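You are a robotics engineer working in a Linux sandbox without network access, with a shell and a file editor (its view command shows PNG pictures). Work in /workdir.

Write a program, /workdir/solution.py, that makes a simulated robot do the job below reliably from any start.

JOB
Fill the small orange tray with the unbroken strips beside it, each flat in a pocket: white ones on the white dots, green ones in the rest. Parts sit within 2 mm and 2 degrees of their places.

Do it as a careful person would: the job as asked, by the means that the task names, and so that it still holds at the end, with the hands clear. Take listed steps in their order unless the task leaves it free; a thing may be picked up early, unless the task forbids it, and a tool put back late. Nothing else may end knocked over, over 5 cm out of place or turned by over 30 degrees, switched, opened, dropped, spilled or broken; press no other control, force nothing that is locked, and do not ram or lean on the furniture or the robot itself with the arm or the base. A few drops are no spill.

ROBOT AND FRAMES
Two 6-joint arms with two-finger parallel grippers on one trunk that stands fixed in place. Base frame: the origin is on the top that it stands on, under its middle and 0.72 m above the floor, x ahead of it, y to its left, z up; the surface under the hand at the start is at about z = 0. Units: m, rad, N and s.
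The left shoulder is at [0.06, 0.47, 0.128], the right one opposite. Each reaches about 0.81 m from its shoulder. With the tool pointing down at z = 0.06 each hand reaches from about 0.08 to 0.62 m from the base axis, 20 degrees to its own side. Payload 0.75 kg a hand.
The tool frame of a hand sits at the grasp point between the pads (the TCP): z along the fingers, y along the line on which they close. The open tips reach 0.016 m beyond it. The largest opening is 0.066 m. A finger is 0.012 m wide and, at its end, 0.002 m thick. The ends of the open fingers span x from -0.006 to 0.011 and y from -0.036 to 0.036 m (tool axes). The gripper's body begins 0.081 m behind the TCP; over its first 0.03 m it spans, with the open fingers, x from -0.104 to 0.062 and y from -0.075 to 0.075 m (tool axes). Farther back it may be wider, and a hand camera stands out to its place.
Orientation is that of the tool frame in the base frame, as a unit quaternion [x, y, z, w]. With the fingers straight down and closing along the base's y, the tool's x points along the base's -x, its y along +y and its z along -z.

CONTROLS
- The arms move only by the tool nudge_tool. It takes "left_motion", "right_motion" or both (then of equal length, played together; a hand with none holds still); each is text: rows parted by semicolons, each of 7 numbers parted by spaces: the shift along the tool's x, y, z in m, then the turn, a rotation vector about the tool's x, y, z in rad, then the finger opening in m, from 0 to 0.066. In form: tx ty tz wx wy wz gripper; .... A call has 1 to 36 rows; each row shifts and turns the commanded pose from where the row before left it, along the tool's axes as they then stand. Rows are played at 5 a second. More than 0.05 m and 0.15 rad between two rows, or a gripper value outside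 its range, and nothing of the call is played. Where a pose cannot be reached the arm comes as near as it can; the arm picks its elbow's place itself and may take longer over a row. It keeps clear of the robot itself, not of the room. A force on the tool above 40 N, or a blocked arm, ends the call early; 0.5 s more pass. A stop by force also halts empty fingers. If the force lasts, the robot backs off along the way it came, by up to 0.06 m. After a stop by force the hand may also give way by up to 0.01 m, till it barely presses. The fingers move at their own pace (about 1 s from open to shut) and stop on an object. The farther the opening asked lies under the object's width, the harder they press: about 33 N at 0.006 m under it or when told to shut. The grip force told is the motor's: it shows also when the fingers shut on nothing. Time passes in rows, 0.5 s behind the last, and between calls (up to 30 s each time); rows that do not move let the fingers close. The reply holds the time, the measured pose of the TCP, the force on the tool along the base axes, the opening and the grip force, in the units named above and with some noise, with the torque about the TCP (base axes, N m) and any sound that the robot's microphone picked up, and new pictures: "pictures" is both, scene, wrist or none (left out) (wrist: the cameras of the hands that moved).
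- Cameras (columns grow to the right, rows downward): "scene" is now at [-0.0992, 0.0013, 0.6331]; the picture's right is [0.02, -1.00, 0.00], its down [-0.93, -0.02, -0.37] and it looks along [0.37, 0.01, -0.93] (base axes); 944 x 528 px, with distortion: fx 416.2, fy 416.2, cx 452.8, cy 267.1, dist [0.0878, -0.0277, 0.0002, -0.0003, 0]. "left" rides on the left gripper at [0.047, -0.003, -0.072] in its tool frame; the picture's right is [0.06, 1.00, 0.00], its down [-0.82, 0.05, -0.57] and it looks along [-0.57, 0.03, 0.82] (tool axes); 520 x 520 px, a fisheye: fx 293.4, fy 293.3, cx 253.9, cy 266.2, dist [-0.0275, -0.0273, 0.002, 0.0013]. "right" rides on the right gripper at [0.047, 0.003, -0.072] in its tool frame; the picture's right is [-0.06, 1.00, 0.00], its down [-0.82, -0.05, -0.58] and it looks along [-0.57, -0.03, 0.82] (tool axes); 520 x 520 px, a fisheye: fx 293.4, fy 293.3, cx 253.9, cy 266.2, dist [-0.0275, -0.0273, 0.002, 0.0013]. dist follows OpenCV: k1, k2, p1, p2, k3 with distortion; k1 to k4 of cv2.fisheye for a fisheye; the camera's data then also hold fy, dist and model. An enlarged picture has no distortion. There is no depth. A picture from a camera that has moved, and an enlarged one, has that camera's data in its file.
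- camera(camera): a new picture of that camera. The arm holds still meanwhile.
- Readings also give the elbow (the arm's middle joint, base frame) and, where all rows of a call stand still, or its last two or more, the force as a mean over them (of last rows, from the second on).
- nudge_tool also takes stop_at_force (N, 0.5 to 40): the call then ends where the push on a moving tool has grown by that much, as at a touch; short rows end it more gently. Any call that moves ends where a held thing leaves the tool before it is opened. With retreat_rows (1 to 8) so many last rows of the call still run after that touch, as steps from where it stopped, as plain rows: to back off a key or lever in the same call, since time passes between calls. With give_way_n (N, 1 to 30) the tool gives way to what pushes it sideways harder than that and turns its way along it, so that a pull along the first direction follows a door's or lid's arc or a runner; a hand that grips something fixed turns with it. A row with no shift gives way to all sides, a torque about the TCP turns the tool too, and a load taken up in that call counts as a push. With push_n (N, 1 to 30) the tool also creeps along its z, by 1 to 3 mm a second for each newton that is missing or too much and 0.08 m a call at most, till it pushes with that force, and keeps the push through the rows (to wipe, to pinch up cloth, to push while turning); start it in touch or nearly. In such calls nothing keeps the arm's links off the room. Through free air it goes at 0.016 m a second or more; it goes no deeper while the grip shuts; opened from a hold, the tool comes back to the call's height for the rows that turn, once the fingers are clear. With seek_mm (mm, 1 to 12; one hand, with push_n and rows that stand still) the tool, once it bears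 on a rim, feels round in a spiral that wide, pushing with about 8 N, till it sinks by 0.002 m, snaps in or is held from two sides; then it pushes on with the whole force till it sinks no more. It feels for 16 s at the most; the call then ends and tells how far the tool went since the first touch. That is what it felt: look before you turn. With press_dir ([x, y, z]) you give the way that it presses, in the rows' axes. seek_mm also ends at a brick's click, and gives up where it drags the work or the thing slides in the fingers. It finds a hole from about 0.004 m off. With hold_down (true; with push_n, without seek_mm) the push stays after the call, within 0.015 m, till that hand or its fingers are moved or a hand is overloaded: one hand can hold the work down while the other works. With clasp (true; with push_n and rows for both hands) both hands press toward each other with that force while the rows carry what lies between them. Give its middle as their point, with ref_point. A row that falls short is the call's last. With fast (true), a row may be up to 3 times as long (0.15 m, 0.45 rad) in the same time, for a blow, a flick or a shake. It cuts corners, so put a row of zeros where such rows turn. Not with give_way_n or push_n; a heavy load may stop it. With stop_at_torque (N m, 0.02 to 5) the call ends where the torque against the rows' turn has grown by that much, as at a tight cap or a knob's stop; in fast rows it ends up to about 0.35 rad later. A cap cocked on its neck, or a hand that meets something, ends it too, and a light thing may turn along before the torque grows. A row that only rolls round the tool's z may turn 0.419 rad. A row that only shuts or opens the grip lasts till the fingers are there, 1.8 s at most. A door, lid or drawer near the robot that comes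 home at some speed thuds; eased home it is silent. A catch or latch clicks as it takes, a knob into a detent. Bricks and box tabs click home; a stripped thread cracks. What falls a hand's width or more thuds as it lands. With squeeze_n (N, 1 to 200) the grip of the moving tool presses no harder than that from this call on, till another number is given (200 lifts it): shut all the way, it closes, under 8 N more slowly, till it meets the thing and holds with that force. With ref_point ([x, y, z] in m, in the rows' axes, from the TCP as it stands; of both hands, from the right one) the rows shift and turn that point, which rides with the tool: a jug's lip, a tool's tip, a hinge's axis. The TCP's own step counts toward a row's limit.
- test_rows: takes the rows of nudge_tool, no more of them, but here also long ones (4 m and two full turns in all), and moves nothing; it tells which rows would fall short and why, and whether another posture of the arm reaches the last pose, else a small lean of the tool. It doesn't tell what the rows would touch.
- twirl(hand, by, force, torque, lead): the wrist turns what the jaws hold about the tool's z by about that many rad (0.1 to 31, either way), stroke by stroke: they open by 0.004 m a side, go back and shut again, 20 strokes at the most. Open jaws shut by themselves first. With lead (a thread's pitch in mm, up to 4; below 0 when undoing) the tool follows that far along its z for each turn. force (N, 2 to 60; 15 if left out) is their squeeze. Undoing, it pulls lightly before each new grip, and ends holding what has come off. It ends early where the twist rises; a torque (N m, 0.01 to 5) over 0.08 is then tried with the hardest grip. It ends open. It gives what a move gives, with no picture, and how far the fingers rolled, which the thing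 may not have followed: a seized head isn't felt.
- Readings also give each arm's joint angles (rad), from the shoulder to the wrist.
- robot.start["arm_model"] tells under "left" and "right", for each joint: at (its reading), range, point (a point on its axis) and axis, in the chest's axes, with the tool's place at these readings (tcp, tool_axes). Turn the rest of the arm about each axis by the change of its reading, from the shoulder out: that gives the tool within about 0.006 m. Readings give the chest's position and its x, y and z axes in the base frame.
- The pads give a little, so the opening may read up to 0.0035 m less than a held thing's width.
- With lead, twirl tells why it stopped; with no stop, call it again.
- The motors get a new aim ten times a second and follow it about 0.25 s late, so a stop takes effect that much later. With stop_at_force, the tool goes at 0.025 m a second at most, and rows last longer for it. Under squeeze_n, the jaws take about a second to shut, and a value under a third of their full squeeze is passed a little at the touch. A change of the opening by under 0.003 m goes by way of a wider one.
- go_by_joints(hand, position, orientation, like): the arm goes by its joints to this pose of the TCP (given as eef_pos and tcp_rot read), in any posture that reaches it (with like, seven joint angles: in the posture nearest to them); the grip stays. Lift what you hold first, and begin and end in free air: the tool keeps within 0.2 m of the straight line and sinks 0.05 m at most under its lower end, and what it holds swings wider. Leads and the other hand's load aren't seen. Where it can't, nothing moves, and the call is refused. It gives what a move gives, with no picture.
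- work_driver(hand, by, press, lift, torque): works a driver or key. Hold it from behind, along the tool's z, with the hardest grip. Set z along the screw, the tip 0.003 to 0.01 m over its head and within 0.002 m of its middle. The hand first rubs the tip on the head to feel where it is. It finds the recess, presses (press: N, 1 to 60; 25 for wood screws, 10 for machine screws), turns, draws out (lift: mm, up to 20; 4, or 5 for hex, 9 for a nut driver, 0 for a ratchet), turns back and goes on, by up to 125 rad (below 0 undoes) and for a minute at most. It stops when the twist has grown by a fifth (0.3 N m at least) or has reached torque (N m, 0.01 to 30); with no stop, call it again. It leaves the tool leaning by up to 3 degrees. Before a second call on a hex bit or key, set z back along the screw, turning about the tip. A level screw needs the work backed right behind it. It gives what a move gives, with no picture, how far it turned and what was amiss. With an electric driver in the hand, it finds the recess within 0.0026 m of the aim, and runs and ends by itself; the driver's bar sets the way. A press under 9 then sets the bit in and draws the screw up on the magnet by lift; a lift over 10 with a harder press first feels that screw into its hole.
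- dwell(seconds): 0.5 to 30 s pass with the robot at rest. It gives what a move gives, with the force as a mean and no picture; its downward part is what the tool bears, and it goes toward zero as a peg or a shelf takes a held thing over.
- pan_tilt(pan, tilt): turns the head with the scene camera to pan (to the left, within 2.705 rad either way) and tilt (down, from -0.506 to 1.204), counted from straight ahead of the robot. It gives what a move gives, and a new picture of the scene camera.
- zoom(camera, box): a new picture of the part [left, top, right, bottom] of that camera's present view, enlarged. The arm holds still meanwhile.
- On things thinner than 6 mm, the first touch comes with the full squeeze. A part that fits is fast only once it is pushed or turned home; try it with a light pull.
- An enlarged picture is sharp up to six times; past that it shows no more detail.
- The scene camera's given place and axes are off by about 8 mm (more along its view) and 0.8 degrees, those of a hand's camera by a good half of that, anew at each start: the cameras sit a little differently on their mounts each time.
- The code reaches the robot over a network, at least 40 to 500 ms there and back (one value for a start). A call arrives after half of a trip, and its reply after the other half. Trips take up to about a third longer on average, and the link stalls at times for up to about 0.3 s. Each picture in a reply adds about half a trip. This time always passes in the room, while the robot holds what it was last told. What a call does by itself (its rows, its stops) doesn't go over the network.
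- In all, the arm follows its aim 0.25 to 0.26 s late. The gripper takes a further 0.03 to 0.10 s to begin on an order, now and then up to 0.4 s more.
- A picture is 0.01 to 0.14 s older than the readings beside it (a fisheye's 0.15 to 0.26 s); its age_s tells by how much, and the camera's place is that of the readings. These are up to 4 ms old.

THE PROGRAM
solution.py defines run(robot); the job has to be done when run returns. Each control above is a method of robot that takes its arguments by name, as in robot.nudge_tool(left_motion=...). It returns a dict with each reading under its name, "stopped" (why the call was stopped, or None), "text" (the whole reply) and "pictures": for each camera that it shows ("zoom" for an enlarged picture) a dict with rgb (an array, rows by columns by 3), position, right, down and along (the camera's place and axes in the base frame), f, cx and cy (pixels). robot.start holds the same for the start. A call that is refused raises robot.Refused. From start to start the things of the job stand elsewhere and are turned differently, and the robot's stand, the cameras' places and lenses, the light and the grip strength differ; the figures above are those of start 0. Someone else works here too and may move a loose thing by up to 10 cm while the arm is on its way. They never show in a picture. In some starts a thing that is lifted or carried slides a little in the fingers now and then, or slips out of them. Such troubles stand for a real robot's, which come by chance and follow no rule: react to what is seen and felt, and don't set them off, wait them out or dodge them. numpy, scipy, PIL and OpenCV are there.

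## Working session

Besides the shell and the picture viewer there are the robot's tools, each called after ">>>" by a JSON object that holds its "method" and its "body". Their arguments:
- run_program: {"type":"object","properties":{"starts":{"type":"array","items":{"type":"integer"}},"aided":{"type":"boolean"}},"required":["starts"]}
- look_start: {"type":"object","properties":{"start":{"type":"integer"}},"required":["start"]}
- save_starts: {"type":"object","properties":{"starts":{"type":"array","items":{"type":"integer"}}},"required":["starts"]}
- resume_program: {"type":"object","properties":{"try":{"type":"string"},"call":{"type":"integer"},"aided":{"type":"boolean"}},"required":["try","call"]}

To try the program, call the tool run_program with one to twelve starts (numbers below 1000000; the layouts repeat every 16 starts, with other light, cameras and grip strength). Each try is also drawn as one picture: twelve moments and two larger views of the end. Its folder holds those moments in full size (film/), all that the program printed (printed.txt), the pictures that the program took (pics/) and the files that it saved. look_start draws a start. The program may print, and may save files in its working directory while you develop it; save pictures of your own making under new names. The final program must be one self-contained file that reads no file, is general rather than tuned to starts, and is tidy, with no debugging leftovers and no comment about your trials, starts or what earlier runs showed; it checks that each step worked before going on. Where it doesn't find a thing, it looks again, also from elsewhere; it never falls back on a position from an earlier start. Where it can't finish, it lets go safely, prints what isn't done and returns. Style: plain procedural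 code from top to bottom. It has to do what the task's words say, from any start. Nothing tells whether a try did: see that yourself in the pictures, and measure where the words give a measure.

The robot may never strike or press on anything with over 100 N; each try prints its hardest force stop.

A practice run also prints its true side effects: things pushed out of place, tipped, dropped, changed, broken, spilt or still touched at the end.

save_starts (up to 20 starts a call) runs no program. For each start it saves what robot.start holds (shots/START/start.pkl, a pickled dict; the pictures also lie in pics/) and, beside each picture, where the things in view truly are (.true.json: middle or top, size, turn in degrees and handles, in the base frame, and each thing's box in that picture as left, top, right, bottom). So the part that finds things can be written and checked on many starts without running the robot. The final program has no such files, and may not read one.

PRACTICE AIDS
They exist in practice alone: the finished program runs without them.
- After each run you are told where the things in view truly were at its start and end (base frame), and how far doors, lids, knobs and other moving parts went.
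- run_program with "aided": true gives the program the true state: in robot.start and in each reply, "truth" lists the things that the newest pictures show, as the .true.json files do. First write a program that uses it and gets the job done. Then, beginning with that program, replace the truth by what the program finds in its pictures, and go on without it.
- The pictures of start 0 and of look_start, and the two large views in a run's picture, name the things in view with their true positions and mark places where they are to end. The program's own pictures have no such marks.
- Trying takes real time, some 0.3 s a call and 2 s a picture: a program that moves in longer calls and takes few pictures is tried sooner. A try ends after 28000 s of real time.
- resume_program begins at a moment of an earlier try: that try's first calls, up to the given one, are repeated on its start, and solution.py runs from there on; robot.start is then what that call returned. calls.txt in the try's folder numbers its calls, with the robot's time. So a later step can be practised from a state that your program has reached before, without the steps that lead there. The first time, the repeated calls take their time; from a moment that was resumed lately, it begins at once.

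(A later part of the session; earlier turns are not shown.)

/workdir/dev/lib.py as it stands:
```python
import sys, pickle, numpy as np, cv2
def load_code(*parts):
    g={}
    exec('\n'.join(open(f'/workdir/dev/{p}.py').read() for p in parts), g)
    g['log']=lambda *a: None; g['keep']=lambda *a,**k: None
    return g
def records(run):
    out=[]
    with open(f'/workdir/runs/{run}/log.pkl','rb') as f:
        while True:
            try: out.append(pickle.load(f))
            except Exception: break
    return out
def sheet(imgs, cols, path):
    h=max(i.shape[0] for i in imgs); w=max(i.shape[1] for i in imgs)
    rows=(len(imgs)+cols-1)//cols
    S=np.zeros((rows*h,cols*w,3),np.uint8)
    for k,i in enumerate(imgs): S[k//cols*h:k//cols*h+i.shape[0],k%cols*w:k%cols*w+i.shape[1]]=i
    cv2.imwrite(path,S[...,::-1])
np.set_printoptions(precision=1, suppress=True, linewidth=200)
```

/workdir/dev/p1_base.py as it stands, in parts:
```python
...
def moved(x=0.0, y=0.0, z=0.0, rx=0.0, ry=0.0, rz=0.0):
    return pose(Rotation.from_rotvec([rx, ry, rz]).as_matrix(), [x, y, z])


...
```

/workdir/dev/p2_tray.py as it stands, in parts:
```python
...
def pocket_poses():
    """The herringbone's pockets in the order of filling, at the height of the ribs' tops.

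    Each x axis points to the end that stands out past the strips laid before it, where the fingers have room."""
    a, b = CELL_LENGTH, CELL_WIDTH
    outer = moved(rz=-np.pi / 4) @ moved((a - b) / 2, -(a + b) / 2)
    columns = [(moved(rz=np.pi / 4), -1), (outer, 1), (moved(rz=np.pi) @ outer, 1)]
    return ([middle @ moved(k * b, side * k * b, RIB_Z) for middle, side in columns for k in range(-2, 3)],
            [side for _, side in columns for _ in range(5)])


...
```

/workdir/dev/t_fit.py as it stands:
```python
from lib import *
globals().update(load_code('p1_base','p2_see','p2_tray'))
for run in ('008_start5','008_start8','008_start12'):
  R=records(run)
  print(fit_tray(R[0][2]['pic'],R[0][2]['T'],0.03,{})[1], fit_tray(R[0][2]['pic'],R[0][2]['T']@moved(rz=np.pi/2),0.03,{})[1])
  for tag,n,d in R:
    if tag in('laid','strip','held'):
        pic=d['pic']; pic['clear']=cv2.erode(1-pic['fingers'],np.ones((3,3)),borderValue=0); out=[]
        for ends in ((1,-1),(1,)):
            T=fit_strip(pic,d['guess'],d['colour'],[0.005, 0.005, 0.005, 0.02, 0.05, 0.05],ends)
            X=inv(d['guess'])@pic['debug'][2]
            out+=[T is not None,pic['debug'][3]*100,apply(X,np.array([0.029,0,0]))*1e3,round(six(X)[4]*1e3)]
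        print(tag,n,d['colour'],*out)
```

View /workdir/start0/pics/000_scene.png

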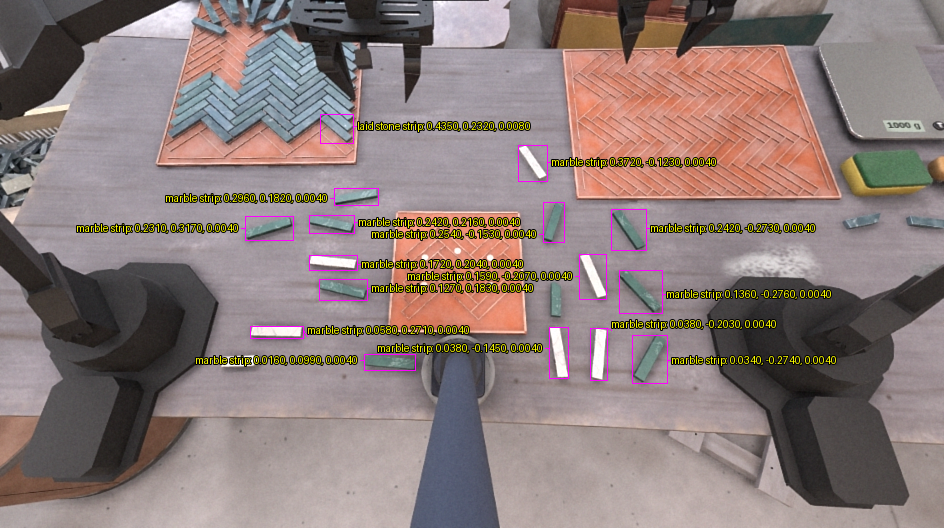

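```bash
cd /workdir/dev && python - <<'E'
s=open('p2_tray.py').read()
old=s[s.index("    outer = moved(rz=-np.pi / 4)"):s.index("    return ([middle @")]
new='''    x, y = b / np.sqrt(18), a / np.sqrt(2)
    columns = [(moved(2 * x, rz=np.pi / 4), -1), (moved(-x, -y, rz=-np.pi / 4), 1), (moved(-x, y, rz=3 * np.pi / 4), 1)]
'''
open('p2_tray.py','w').write(s.replace(old,new))
E
python t_fit.py
python - <<'E'
import sys; sys.path.insert(0,'/workdir/dev')
from lib import *
imgs=[]
for run in ('008_start5','008_start8'):
    R=records(run)
    print([(t,n,d.get('colour')) for t,n,d in R])
R=records('008_start5')
sel=[d['pic']['rgb'] for t,n,d in R if n in (53,56,59,61,71)]+[[d['pic']['rgb'] for t,n,d in R if t=='laid'][1]]
sheet(sel,3,'/workdir/dev/v.png')
E
```

```text
637 201
strip 13 green True [ 97.7 100.  100.  100. ] [28.2 -0.3  1.8] 1 True [ 97.7 100.  100. ] [28.3 -0.3  1.7] 3
strip 23 green True [ 90.9  93.2 100.  100. ] [30.3  0.5 -1.4] -38 True [ 95.5  93.2 100. ] [29.8  0.4 -1. ] -50
held 26 green False [40.9  0.   0.  66.7] [27.4  0.8 -0.1] -2 False [38.6  0.   0. ] [29.   0.9 -0. ] -1
laid 50 green False [0. 0. 0. 0.] [29.  0. -0.] 0 False [0. 0. 0.] [29.  0. -0.] 0
strip 53 white True [100. 100. 100. 100.] [28.8 -0.4  1.4] -18 True [100. 100. 100.] [29.2 -0.4  0.7] -4
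strip 56 white True [ 90.9  93.2 100.  100. ] [28.9  0.3 -0.6] -36 True [ 95.5 100.  100. ] [29.6  0.3 -1.6] -15
held 59 white False [ 75.   77.3   0.  100. ] [29.   0.2 -1.2] -35 False [75.  77.3  0. ] [29.1  0.2 -1.1] -36
laid 85 white True [100.  100.  100.   91.7] [29.2  0.6 -0.1] 1 True [100. 100. 100.] [29.4  0.6 -0.5] 9
strip 95 green True [100.   65.9 100.  100. ] [28.  -0.1  2.2] 2 True [100.   65.9 100. ] [28.3 -0.1  1.9] 8
strip 103 green True [100. 100. 100. 100.] [30.2  0.2 -2.2] -36 True [100. 100. 100.] [29.9  0.2 -2. ] -41
held 106 green True [ 72.7  68.2 100.  100. ] [29.5  0.  -2.6] -39 True [ 72.7  68.2 100. ] [29.4  0.  -2.5] -40
laid 132 green True [100. 100. 100. 100.] [28.7  0.7  0.1] 8 True [100. 100. 100.] [28.3  0.7  0.4] -2
strip 135 white True [100.   95.5 100.  100. ] [29.2 -0.2  0.5] 21 True [ 97.7  95.5 100. ] [28.4 -0.3  1.7] -4
strip 141 white True [ 97.7 100.  100.  100. ] [29.8  0.1 -1.3] -48 True [ 97.7 100.  100. ] [29.9  0.1 -1.3] -48
held 144 white False [ 72.7  70.5   0.  100. ] [29.3  0.  -1.9] -40 False [70.5 70.5  0. ] [29.1  0.  -2. ] -38
laid 170 white True [100.   93.2 100.  100. ] [28.5  0.4  0. ] 6 True [100.   86.4 100. ] [29.6  0.4 -2. ] 44
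637 200
strip 13 green True [ 95.5  84.1 100.   91.7] [28.8  0.1 -0.1] -18 True [ 90.9  84.1 100. ] [29.1  0.1 -0.4] 6
strip 23 green True [90.9 75.  91.7 66.7] [29.7  0.2 -1.3] -38 True [81.8 81.8 91.7] [30.9  0.2 -2.5] -4
held 26 green True [50.  61.4 83.3 91.7] [30.8 -0.  -1.1] -37 False [56.8 59.1 16.7] [30.   0.  -2.1] -24
laid 47 green True [ 97.7  93.2 100.   91.7] [30.4 -0.5  2.7] -18 True [ 97.7  88.6 100. ] [29.4 -0.5  3.9] -33
strip 50 white True [100. 100. 100. 100.] [28.8  0.  -0.1] 8 True [100. 100. 100.] [29.6  0.1 -1.5] 36
strip 57 white True [100. 100. 100. 100.] [28.7 -0.5 -0.7] -46 True [ 97.7  97.7 100. ] [28.2 -0.5  0.1] -59
held 60 white True [ 65.9  75.   83.3 100. ] [27.8 -0.3  3.4] -124 True [68.2 72.7 91.7] [30.6 -0.  -0.6] -51
laid 79 white True [ 97.7 100.  100.   75. ] [28.6  0.3  0. ] -1 True [ 97.7 100.  100. ] [29.3  0.3 -1.2] 20
strip 89 green True [100. 100. 100. 100.] [28.8  0.   0.9] 9 True [100. 100. 100.] [28.2  0.1  1.6] -7
strip 98 green True [100. 100. 100. 100.] [29.6  0.7 -1.2] -45 True [100. 100. 100.] [29.9  0.7 -1.4] -40
held 101 green True [ 72.7  65.9 100.  100. ] [28.6 -0.  -2.8] -38 True [ 72.7  68.2 100. ] [29.3 -0.1 -3.3] -26
laid 123 green True [100.   70.5  58.3 100. ] [29.3  0.9  1.5] -6 True [97.7 72.7 58.3] [27.7  1.1  3.1] -40
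strip 126 white True [100. 100. 100. 100.] [29.5 -0.  -0.5] 41 True [100. 100. 100.] [28.7  0.   1. ] 17
strip 133 white True [100. 100. 100. 100.] [28.6  0.7 -0.1] -61 True [100.   97.7 100. ] [28.2  0.8  0.3] -69
held 136 white True [ 77.3  79.5  50.  100. ] [28.8  0.  -0.5] -67 True [79.5 79.5 50. ] [28.   0.   0.4] -85
laid 158 white True [100. 100. 100. 100.] [28.5  0.5 -0.1] 10 True [100. 100. 100.] [28.7  0.5 -0.4] 16
637 200
strip 13 green True [100. 100. 100. 100.] [28.4  0.1  0.7] 5 True [100. 100. 100.] [28.9  0.1  0.2] 18
strip 23 green True [ 97.7 100.  100.  100. ] [29.9  0.  -1.5] -40 True [100. 100. 100.] [29.5 -0.  -1.1] -49
held 26 green True [ 70.5  70.5 100.  100. ] [29.8  0.1 -0.5] -38 True [ 70.5  68.2 100. ] [30.5  0.2 -1.1] -26
laid 48 green True [100. 100. 100. 100.] [29.9 -0.   2.3] -16 True [100. 100. 100.] [29.3 -0.   3. ] -34
strip 51 white True [100. 100. 100. 100.] [28.6 -0.1  0.1] -22 True [100. 100. 100.] [28.7 -0.1 -0.1] -19
strip 55 white True [100. 100. 100. 100.] [29.   0.1 -0.9] -9 True [100.   97.7 100. ] [28.8  0.1 -0.7] -13
held 58 white False [ 75.  75.   0. 100.] [28.5  0.1 -1.2] -16 True [61.4 59.1 33.3] [39.1  0.1 -0.1] -39
laid 84 white True [ 61.4  97.7  58.3 100. ] [30.2  0.4  3.2] -56 True [ 72.7 100.   66.7] [30.9  0.4  2.1] -66
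strip 94 green True [100. 100. 100. 100.] [31.3 -0.6 -6.2] 22 True [100. 100. 100.] [30.5 -0.5 -5.1] 3
strip 103 green True [100.   93.2 100.  100. ] [28.8 -0.4  0.4] -46 True [100.   95.5 100. ] [28.1 -0.4  1. ] -61
held 106 green True [ 70.5  54.5 100.  100. ] [29.4 -0.1  0.1] -60 True [ 70.5  54.5 100. ] [29.5 -0.1 -0. ] -59
laid 128 green True [100.   93.2 100.  100. ] [29.7  0.8  3. ] 13 True [100.   95.5 100. ] [30.2  0.7  2.5] 23
strip 131 white True [100. 100. 100. 100.] [29.6 -0.1 -5.1] 26 True [100. 100. 100.] [29.7 -0.1 -5.2] 27
strip 141 white True [100.   88.6 100.  100. ] [28.4  0.3  1.2] -52 True [100.   88.6 100. ] [28.8  0.2  0.7] -41
held 144 white False [ 77.3  79.5   0.  100. ] [27.7  0.   1.3] -44 False [72.7 75.   0. ] [29.   0.   1.2] -38
laid 170 white True [ 97.7 100.  100.  100. ] [28.6 -0.1 -0. ] -3 True [ 97.7 100.  100. ] [29.3 -0.2 -1.3] 16
[('tray', 4, None), ('scene', 5, None), ('strip', 13, 'green'), ('strip', 23, 'green'), ('held', 26, 'green'), ('over', 28, 'green'), ('over', 36, 'green'), ('over', 45, 'green'), ('over', 47, 'green'), ('laid', 50, 'green'), ('strip', 53, 'white'), ('strip', 56, 'white'), ('held', 59, 'white'), ('over', 61, 'white'), ('over', 71, 'white'), ('over', 80, 'white'), ('over', 82, 'white'), ('laid', 85, 'white'), ('strip', 95, 'green'), ('strip', 103, 'green'), ('held', 106, 'green'), ('over', 108, 'green'), ('over', 118, 'green'), ('over', 127, 'green'), ('over', 129, 'green'), ('laid', 132, 'green'), ('strip', 135, 'white'), ('strip', 141, 'white'), ('held', 144, 'white'), ('over', 146, 'white'), ('over', 156, 'white'), ('over', 165, 'white'), ('over', 167, 'white'), ('laid', 170, 'white'), ('tray', 173, None)]
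[('tray', 4, None), ('scene', 5, None), ('strip', 13, 'green'), ('strip', 23, 'green'), ('held', 26, 'green'), ('over', 28, 'green'), ('over', 38, 'green'), ('over', 42, 'green'), ('over', 44, 'green'), ('laid', 47, 'green'), ('strip', 50, 'white'), ('strip', 57, 'white'), ('held', 60, 'white'), ('over', 62, 'white'), ('over', 69, 'white'), ('over', 74, 'white'), ('over', 76, 'white'), ('laid', 79, 'white'), ('strip', 89, 'green'), ('strip', 98, 'green'), ('held', 101, 'green'), ('over', 103, 'green'), ('over', 109, 'green'), ('over', 118, 'green'), ('over', 120, 'green'), ('laid', 123, 'green'), ('strip', 126, 'white'), ('strip', 133, 'white'), ('held', 136, 'white'), ('over', 138, 'white'), ('over', 148, 'white'), ('over', 153, 'white'), ('over', 155, 'white'), ('laid', 158, 'white'), ('tray', 161, None)]
```

View /workdir/dev/v.png

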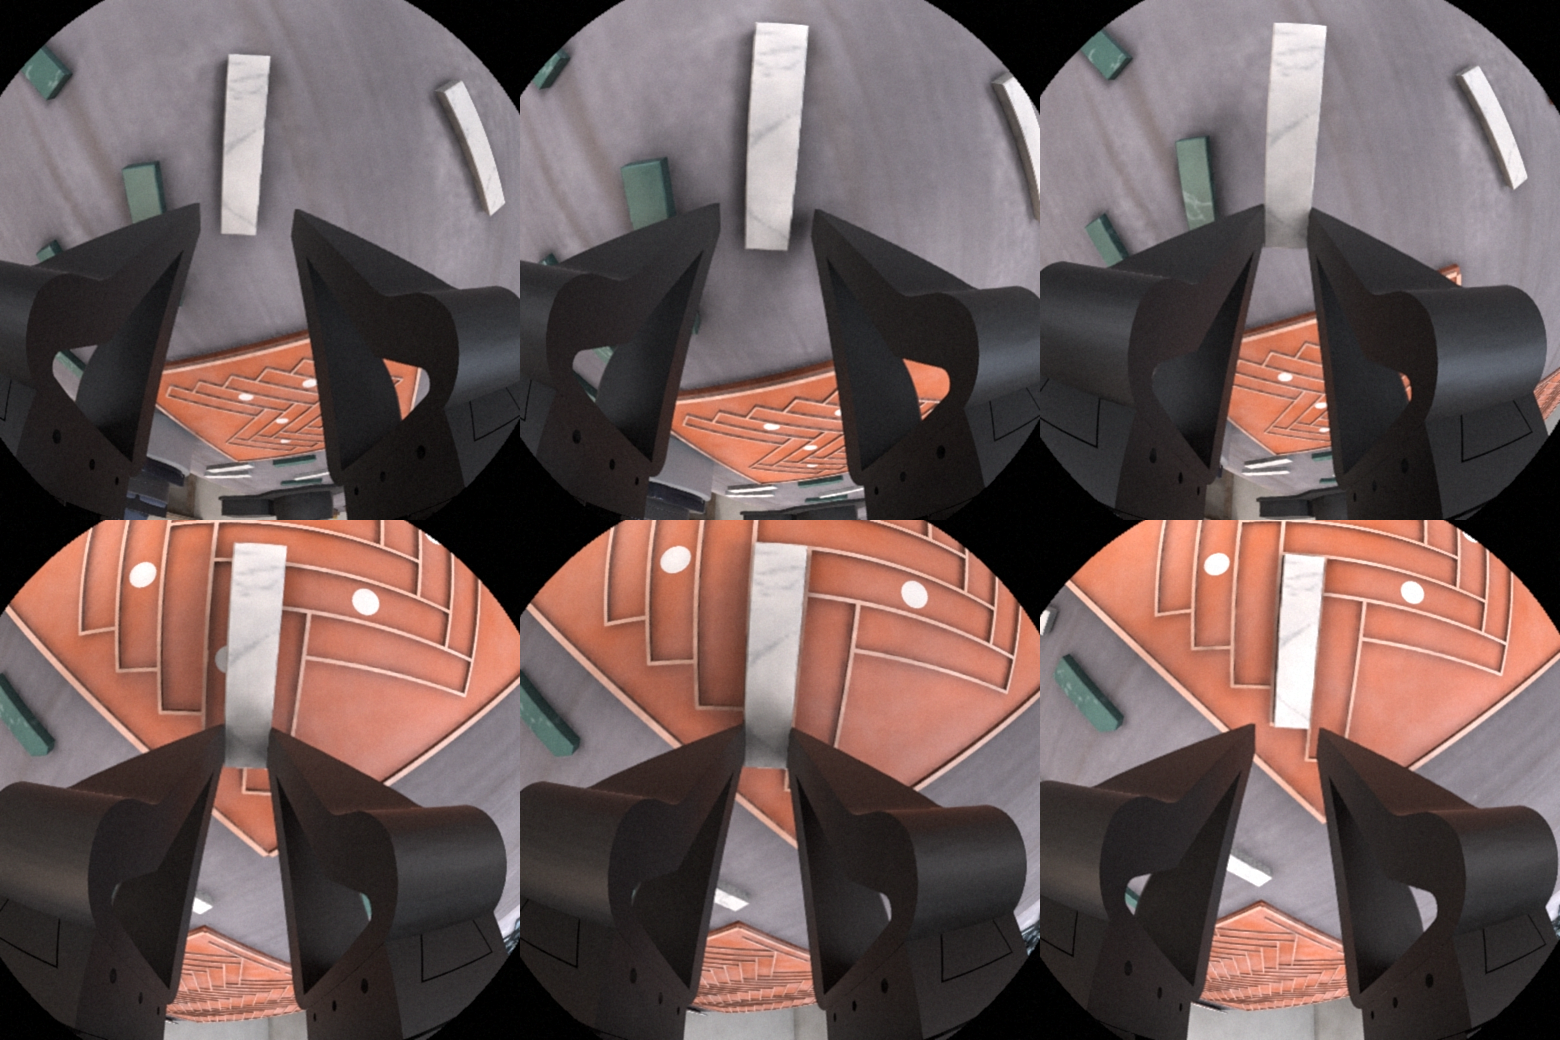

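```bash
cd /workdir && ls runs/008_start5/pics | head -20; ls runs/008_start5/pics | wc -l; head -20 runs/008_start5/calls.txt; cat runs/008_start5/pics/$(ls runs/008_start5/pics | grep json | sed -n 5p); df -h /workdir | tail -1; du -sh runs; cat dev/x4.py
```

```text
000_left.json
000_left.png
000_right.json
000_right.png
000_scene.json
000_scene.png
003_scene.json
003_scene.png
004_zoom.json
004_zoom.png
005_zoom.json
005_zoom.png
007_left.json
007_left.png
010_left.json
010_left.png
012_left.json
012_left.png
015_left.json
015_left.png
90
1 2.3 s go_by_joints
2 3.7 s go_by_joints
3 4.9 s pan_tilt
4 5.0 s zoom
5 5.3 s zoom
6 7.6 s go_by_joints
7 8.3 s nudge_tool
8 10.9 s nudge_tool
9 10.9 s camera
10 12.6 s nudge_tool
11 12.7 s camera
12 16.3 s nudge_tool
13 16.4 s camera
14 18.5 s nudge_tool
15 19.5 s nudge_tool
16 20.5 s nudge_tool
17 21.5 s nudge_tool
18 22.4 s nudge_tool
19 23.4 s nudge_tool
20 24.4 s nudge_tool
{"position": [-0.1004, -0.0001, 0.6323], "right": [-0.0013, -1.0, 0.0], "down": [-0.9326, 0.0012, -0.3608], "along": [0.3608, -0.0005, -0.9326], "f": 1451.1, "cx": 481.0, "cy": 285.8, "age_s": 0.032}/dev/vda        252G  2.1G   80G   3% /
561M	runs

ROWS=[(0, 0.038, -0.145, 5.0), (0, 0.016, 0.099, -94.0), (0, 0.058, 0.271, -90.0), (0, 0.034, -0.274, -34.0), (1, 0.019, -0.132, 2.0), (1, -0.036, 0.142, -92.0), (1, 0.105, 0.341, -101.0), (1, 0.039, -0.297, 11.0), (2, 0.036, -0.148, 17.0), (2, 0.057, 0.168, -83.0), (2, 0.081, 0.343, -97.0), (2, 0.013, 0.164, -79.0), (3, 0.03, -0.155, -11.0), (3, 0.056, 0.189, -104.0), (3, 0.069, 0.327, -102.0), (3, 0.007, 0.196, -108.0), (3, 0.118, 0.325, -109.0), (3, 0.191, 0.333, -77.0), (4, 0.008, -0.14, -2.0), (4, 0.06, 0.175, -108.0), (4, 0.065, 0.339, -114.0), (4, 0.009, 0.153, -81.0), (4, 0.078, -0.287, 2.0), (5, 0.031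, -0.141, 14.0), (5, 0.077, 0.17, -91.0), (5, 0.013, 0.116, -83.0), (5, 0.124, 0.304, -73.0), (5, 0.093, -0.304, -27.0), (5, 0.006, -0.187, -2.0), (6, 0.0, -0.131, 10.0), (6, 0.071, 0.163, -86.0), (6, -0.03, 0.167, -90.0), (6, 0.019, 0.117, -87.0), (7, 0.13, -0.298, -2.0), (7, -0.001, -0.168, -1.0), (7, -0.022, 0.151, -85.0), (7, 0.014, 0.187, -84.0), (7, 0.12, 0.332, -51.0), (8, 0.135, -0.294, -7.0), (8, 0.007, -0.119, -33.0), (8, -0.023, 0.3, -90.0), (8, 0.086, 0.278, -80.0), (8, 0.023, -0.184, -16.0), (9, 0.019, 0.1, -80.0), (9, 0.008, -0.117, -7.0), (9, 0.072, 0.344, -82.0), (9, 0.038, 0.191, -79.0), (10, 0.028, -0.145, -13.0), (10, 0.014, 0.161, -85.0), (10, 0.134, -0.331, -23.0), (11, 0.17, -0.303, 9.0), (11, 0.029, -0.148, 9.0), (11, 0.054, 0.296, -95.0), (11, 0.004, 0.194, -118.0), (11, 0.035, -0.274, -15.0), (12, 0.036, -0.141, -2.0), (12, 0.092, 0.347, -84.0), (12, 0.062, 0.187, -87.0), (13, 0.098, -0.292, 10.0), (13, 0.0, -0.142, -1.0), (13, 0.082, 0.166, -105.0), (13, 0.089, 0.329, -88.0), (13, 0.028, 0.094, -90.0), (13, -0.004, -0.192, -9.0), (14, 0.007, -0.139, -10.0), (14, -0.021, 0.123, -87.0), (14, 0.059, -0.32, -1.0), (15, 0.037, -0.144, -18.0), (15, -0.024, 0.146, -101.0), (15, 0.014, 0.19, -94.0), (15, 0.111, 0.33, -98.0), (15, -0.001, -0.189, 3.0)]
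def run(robot):
    robot = Spy(robot)
    arms = [new_arm(robot.start, hand) for hand in ("left", "right")]
    for arm in arms:
        arm["park"] = moved(0.30, arm["side"] * 0.46, 0.2) @ DOWN
        jump(robot, arm, arm["park"])
    for s, x, y, a in ROWS:
        arm = arms[y < 0]
        out = []
        for flip in (0, np.pi):
            S = moved(x, y, HEIGHT, rz=np.radians(a) + flip)
            res = "none"
            for lean in (0, 0.15, -0.15, 0.3, -0.3, 0.45):
                T = S @ moved(0.029, 0, -0.004, ry=lean) @ DOWN @ inv(TIP)
                q = inverse(arm, T)
                if abs(q[5]) > 2.9: res = "roll"; break
                way = straight_way(arm, arm["command"], inverse(arm, moved(z=0.03) @ T), 0.05)[::-6][::-1] + [q]
                r = robot.r.test_rows(**rows_through(arm, way))
                short = [v for k, v in r.items() if "fall short" in k]
                if not short: res = lean; break
                if lean == 0: log("        ", len(way), short[0][:200])
            out.append((round(np.degrees(yaw_of(S))), round(q[5], 2).item(), res))
        log(s, x, y, out)
```

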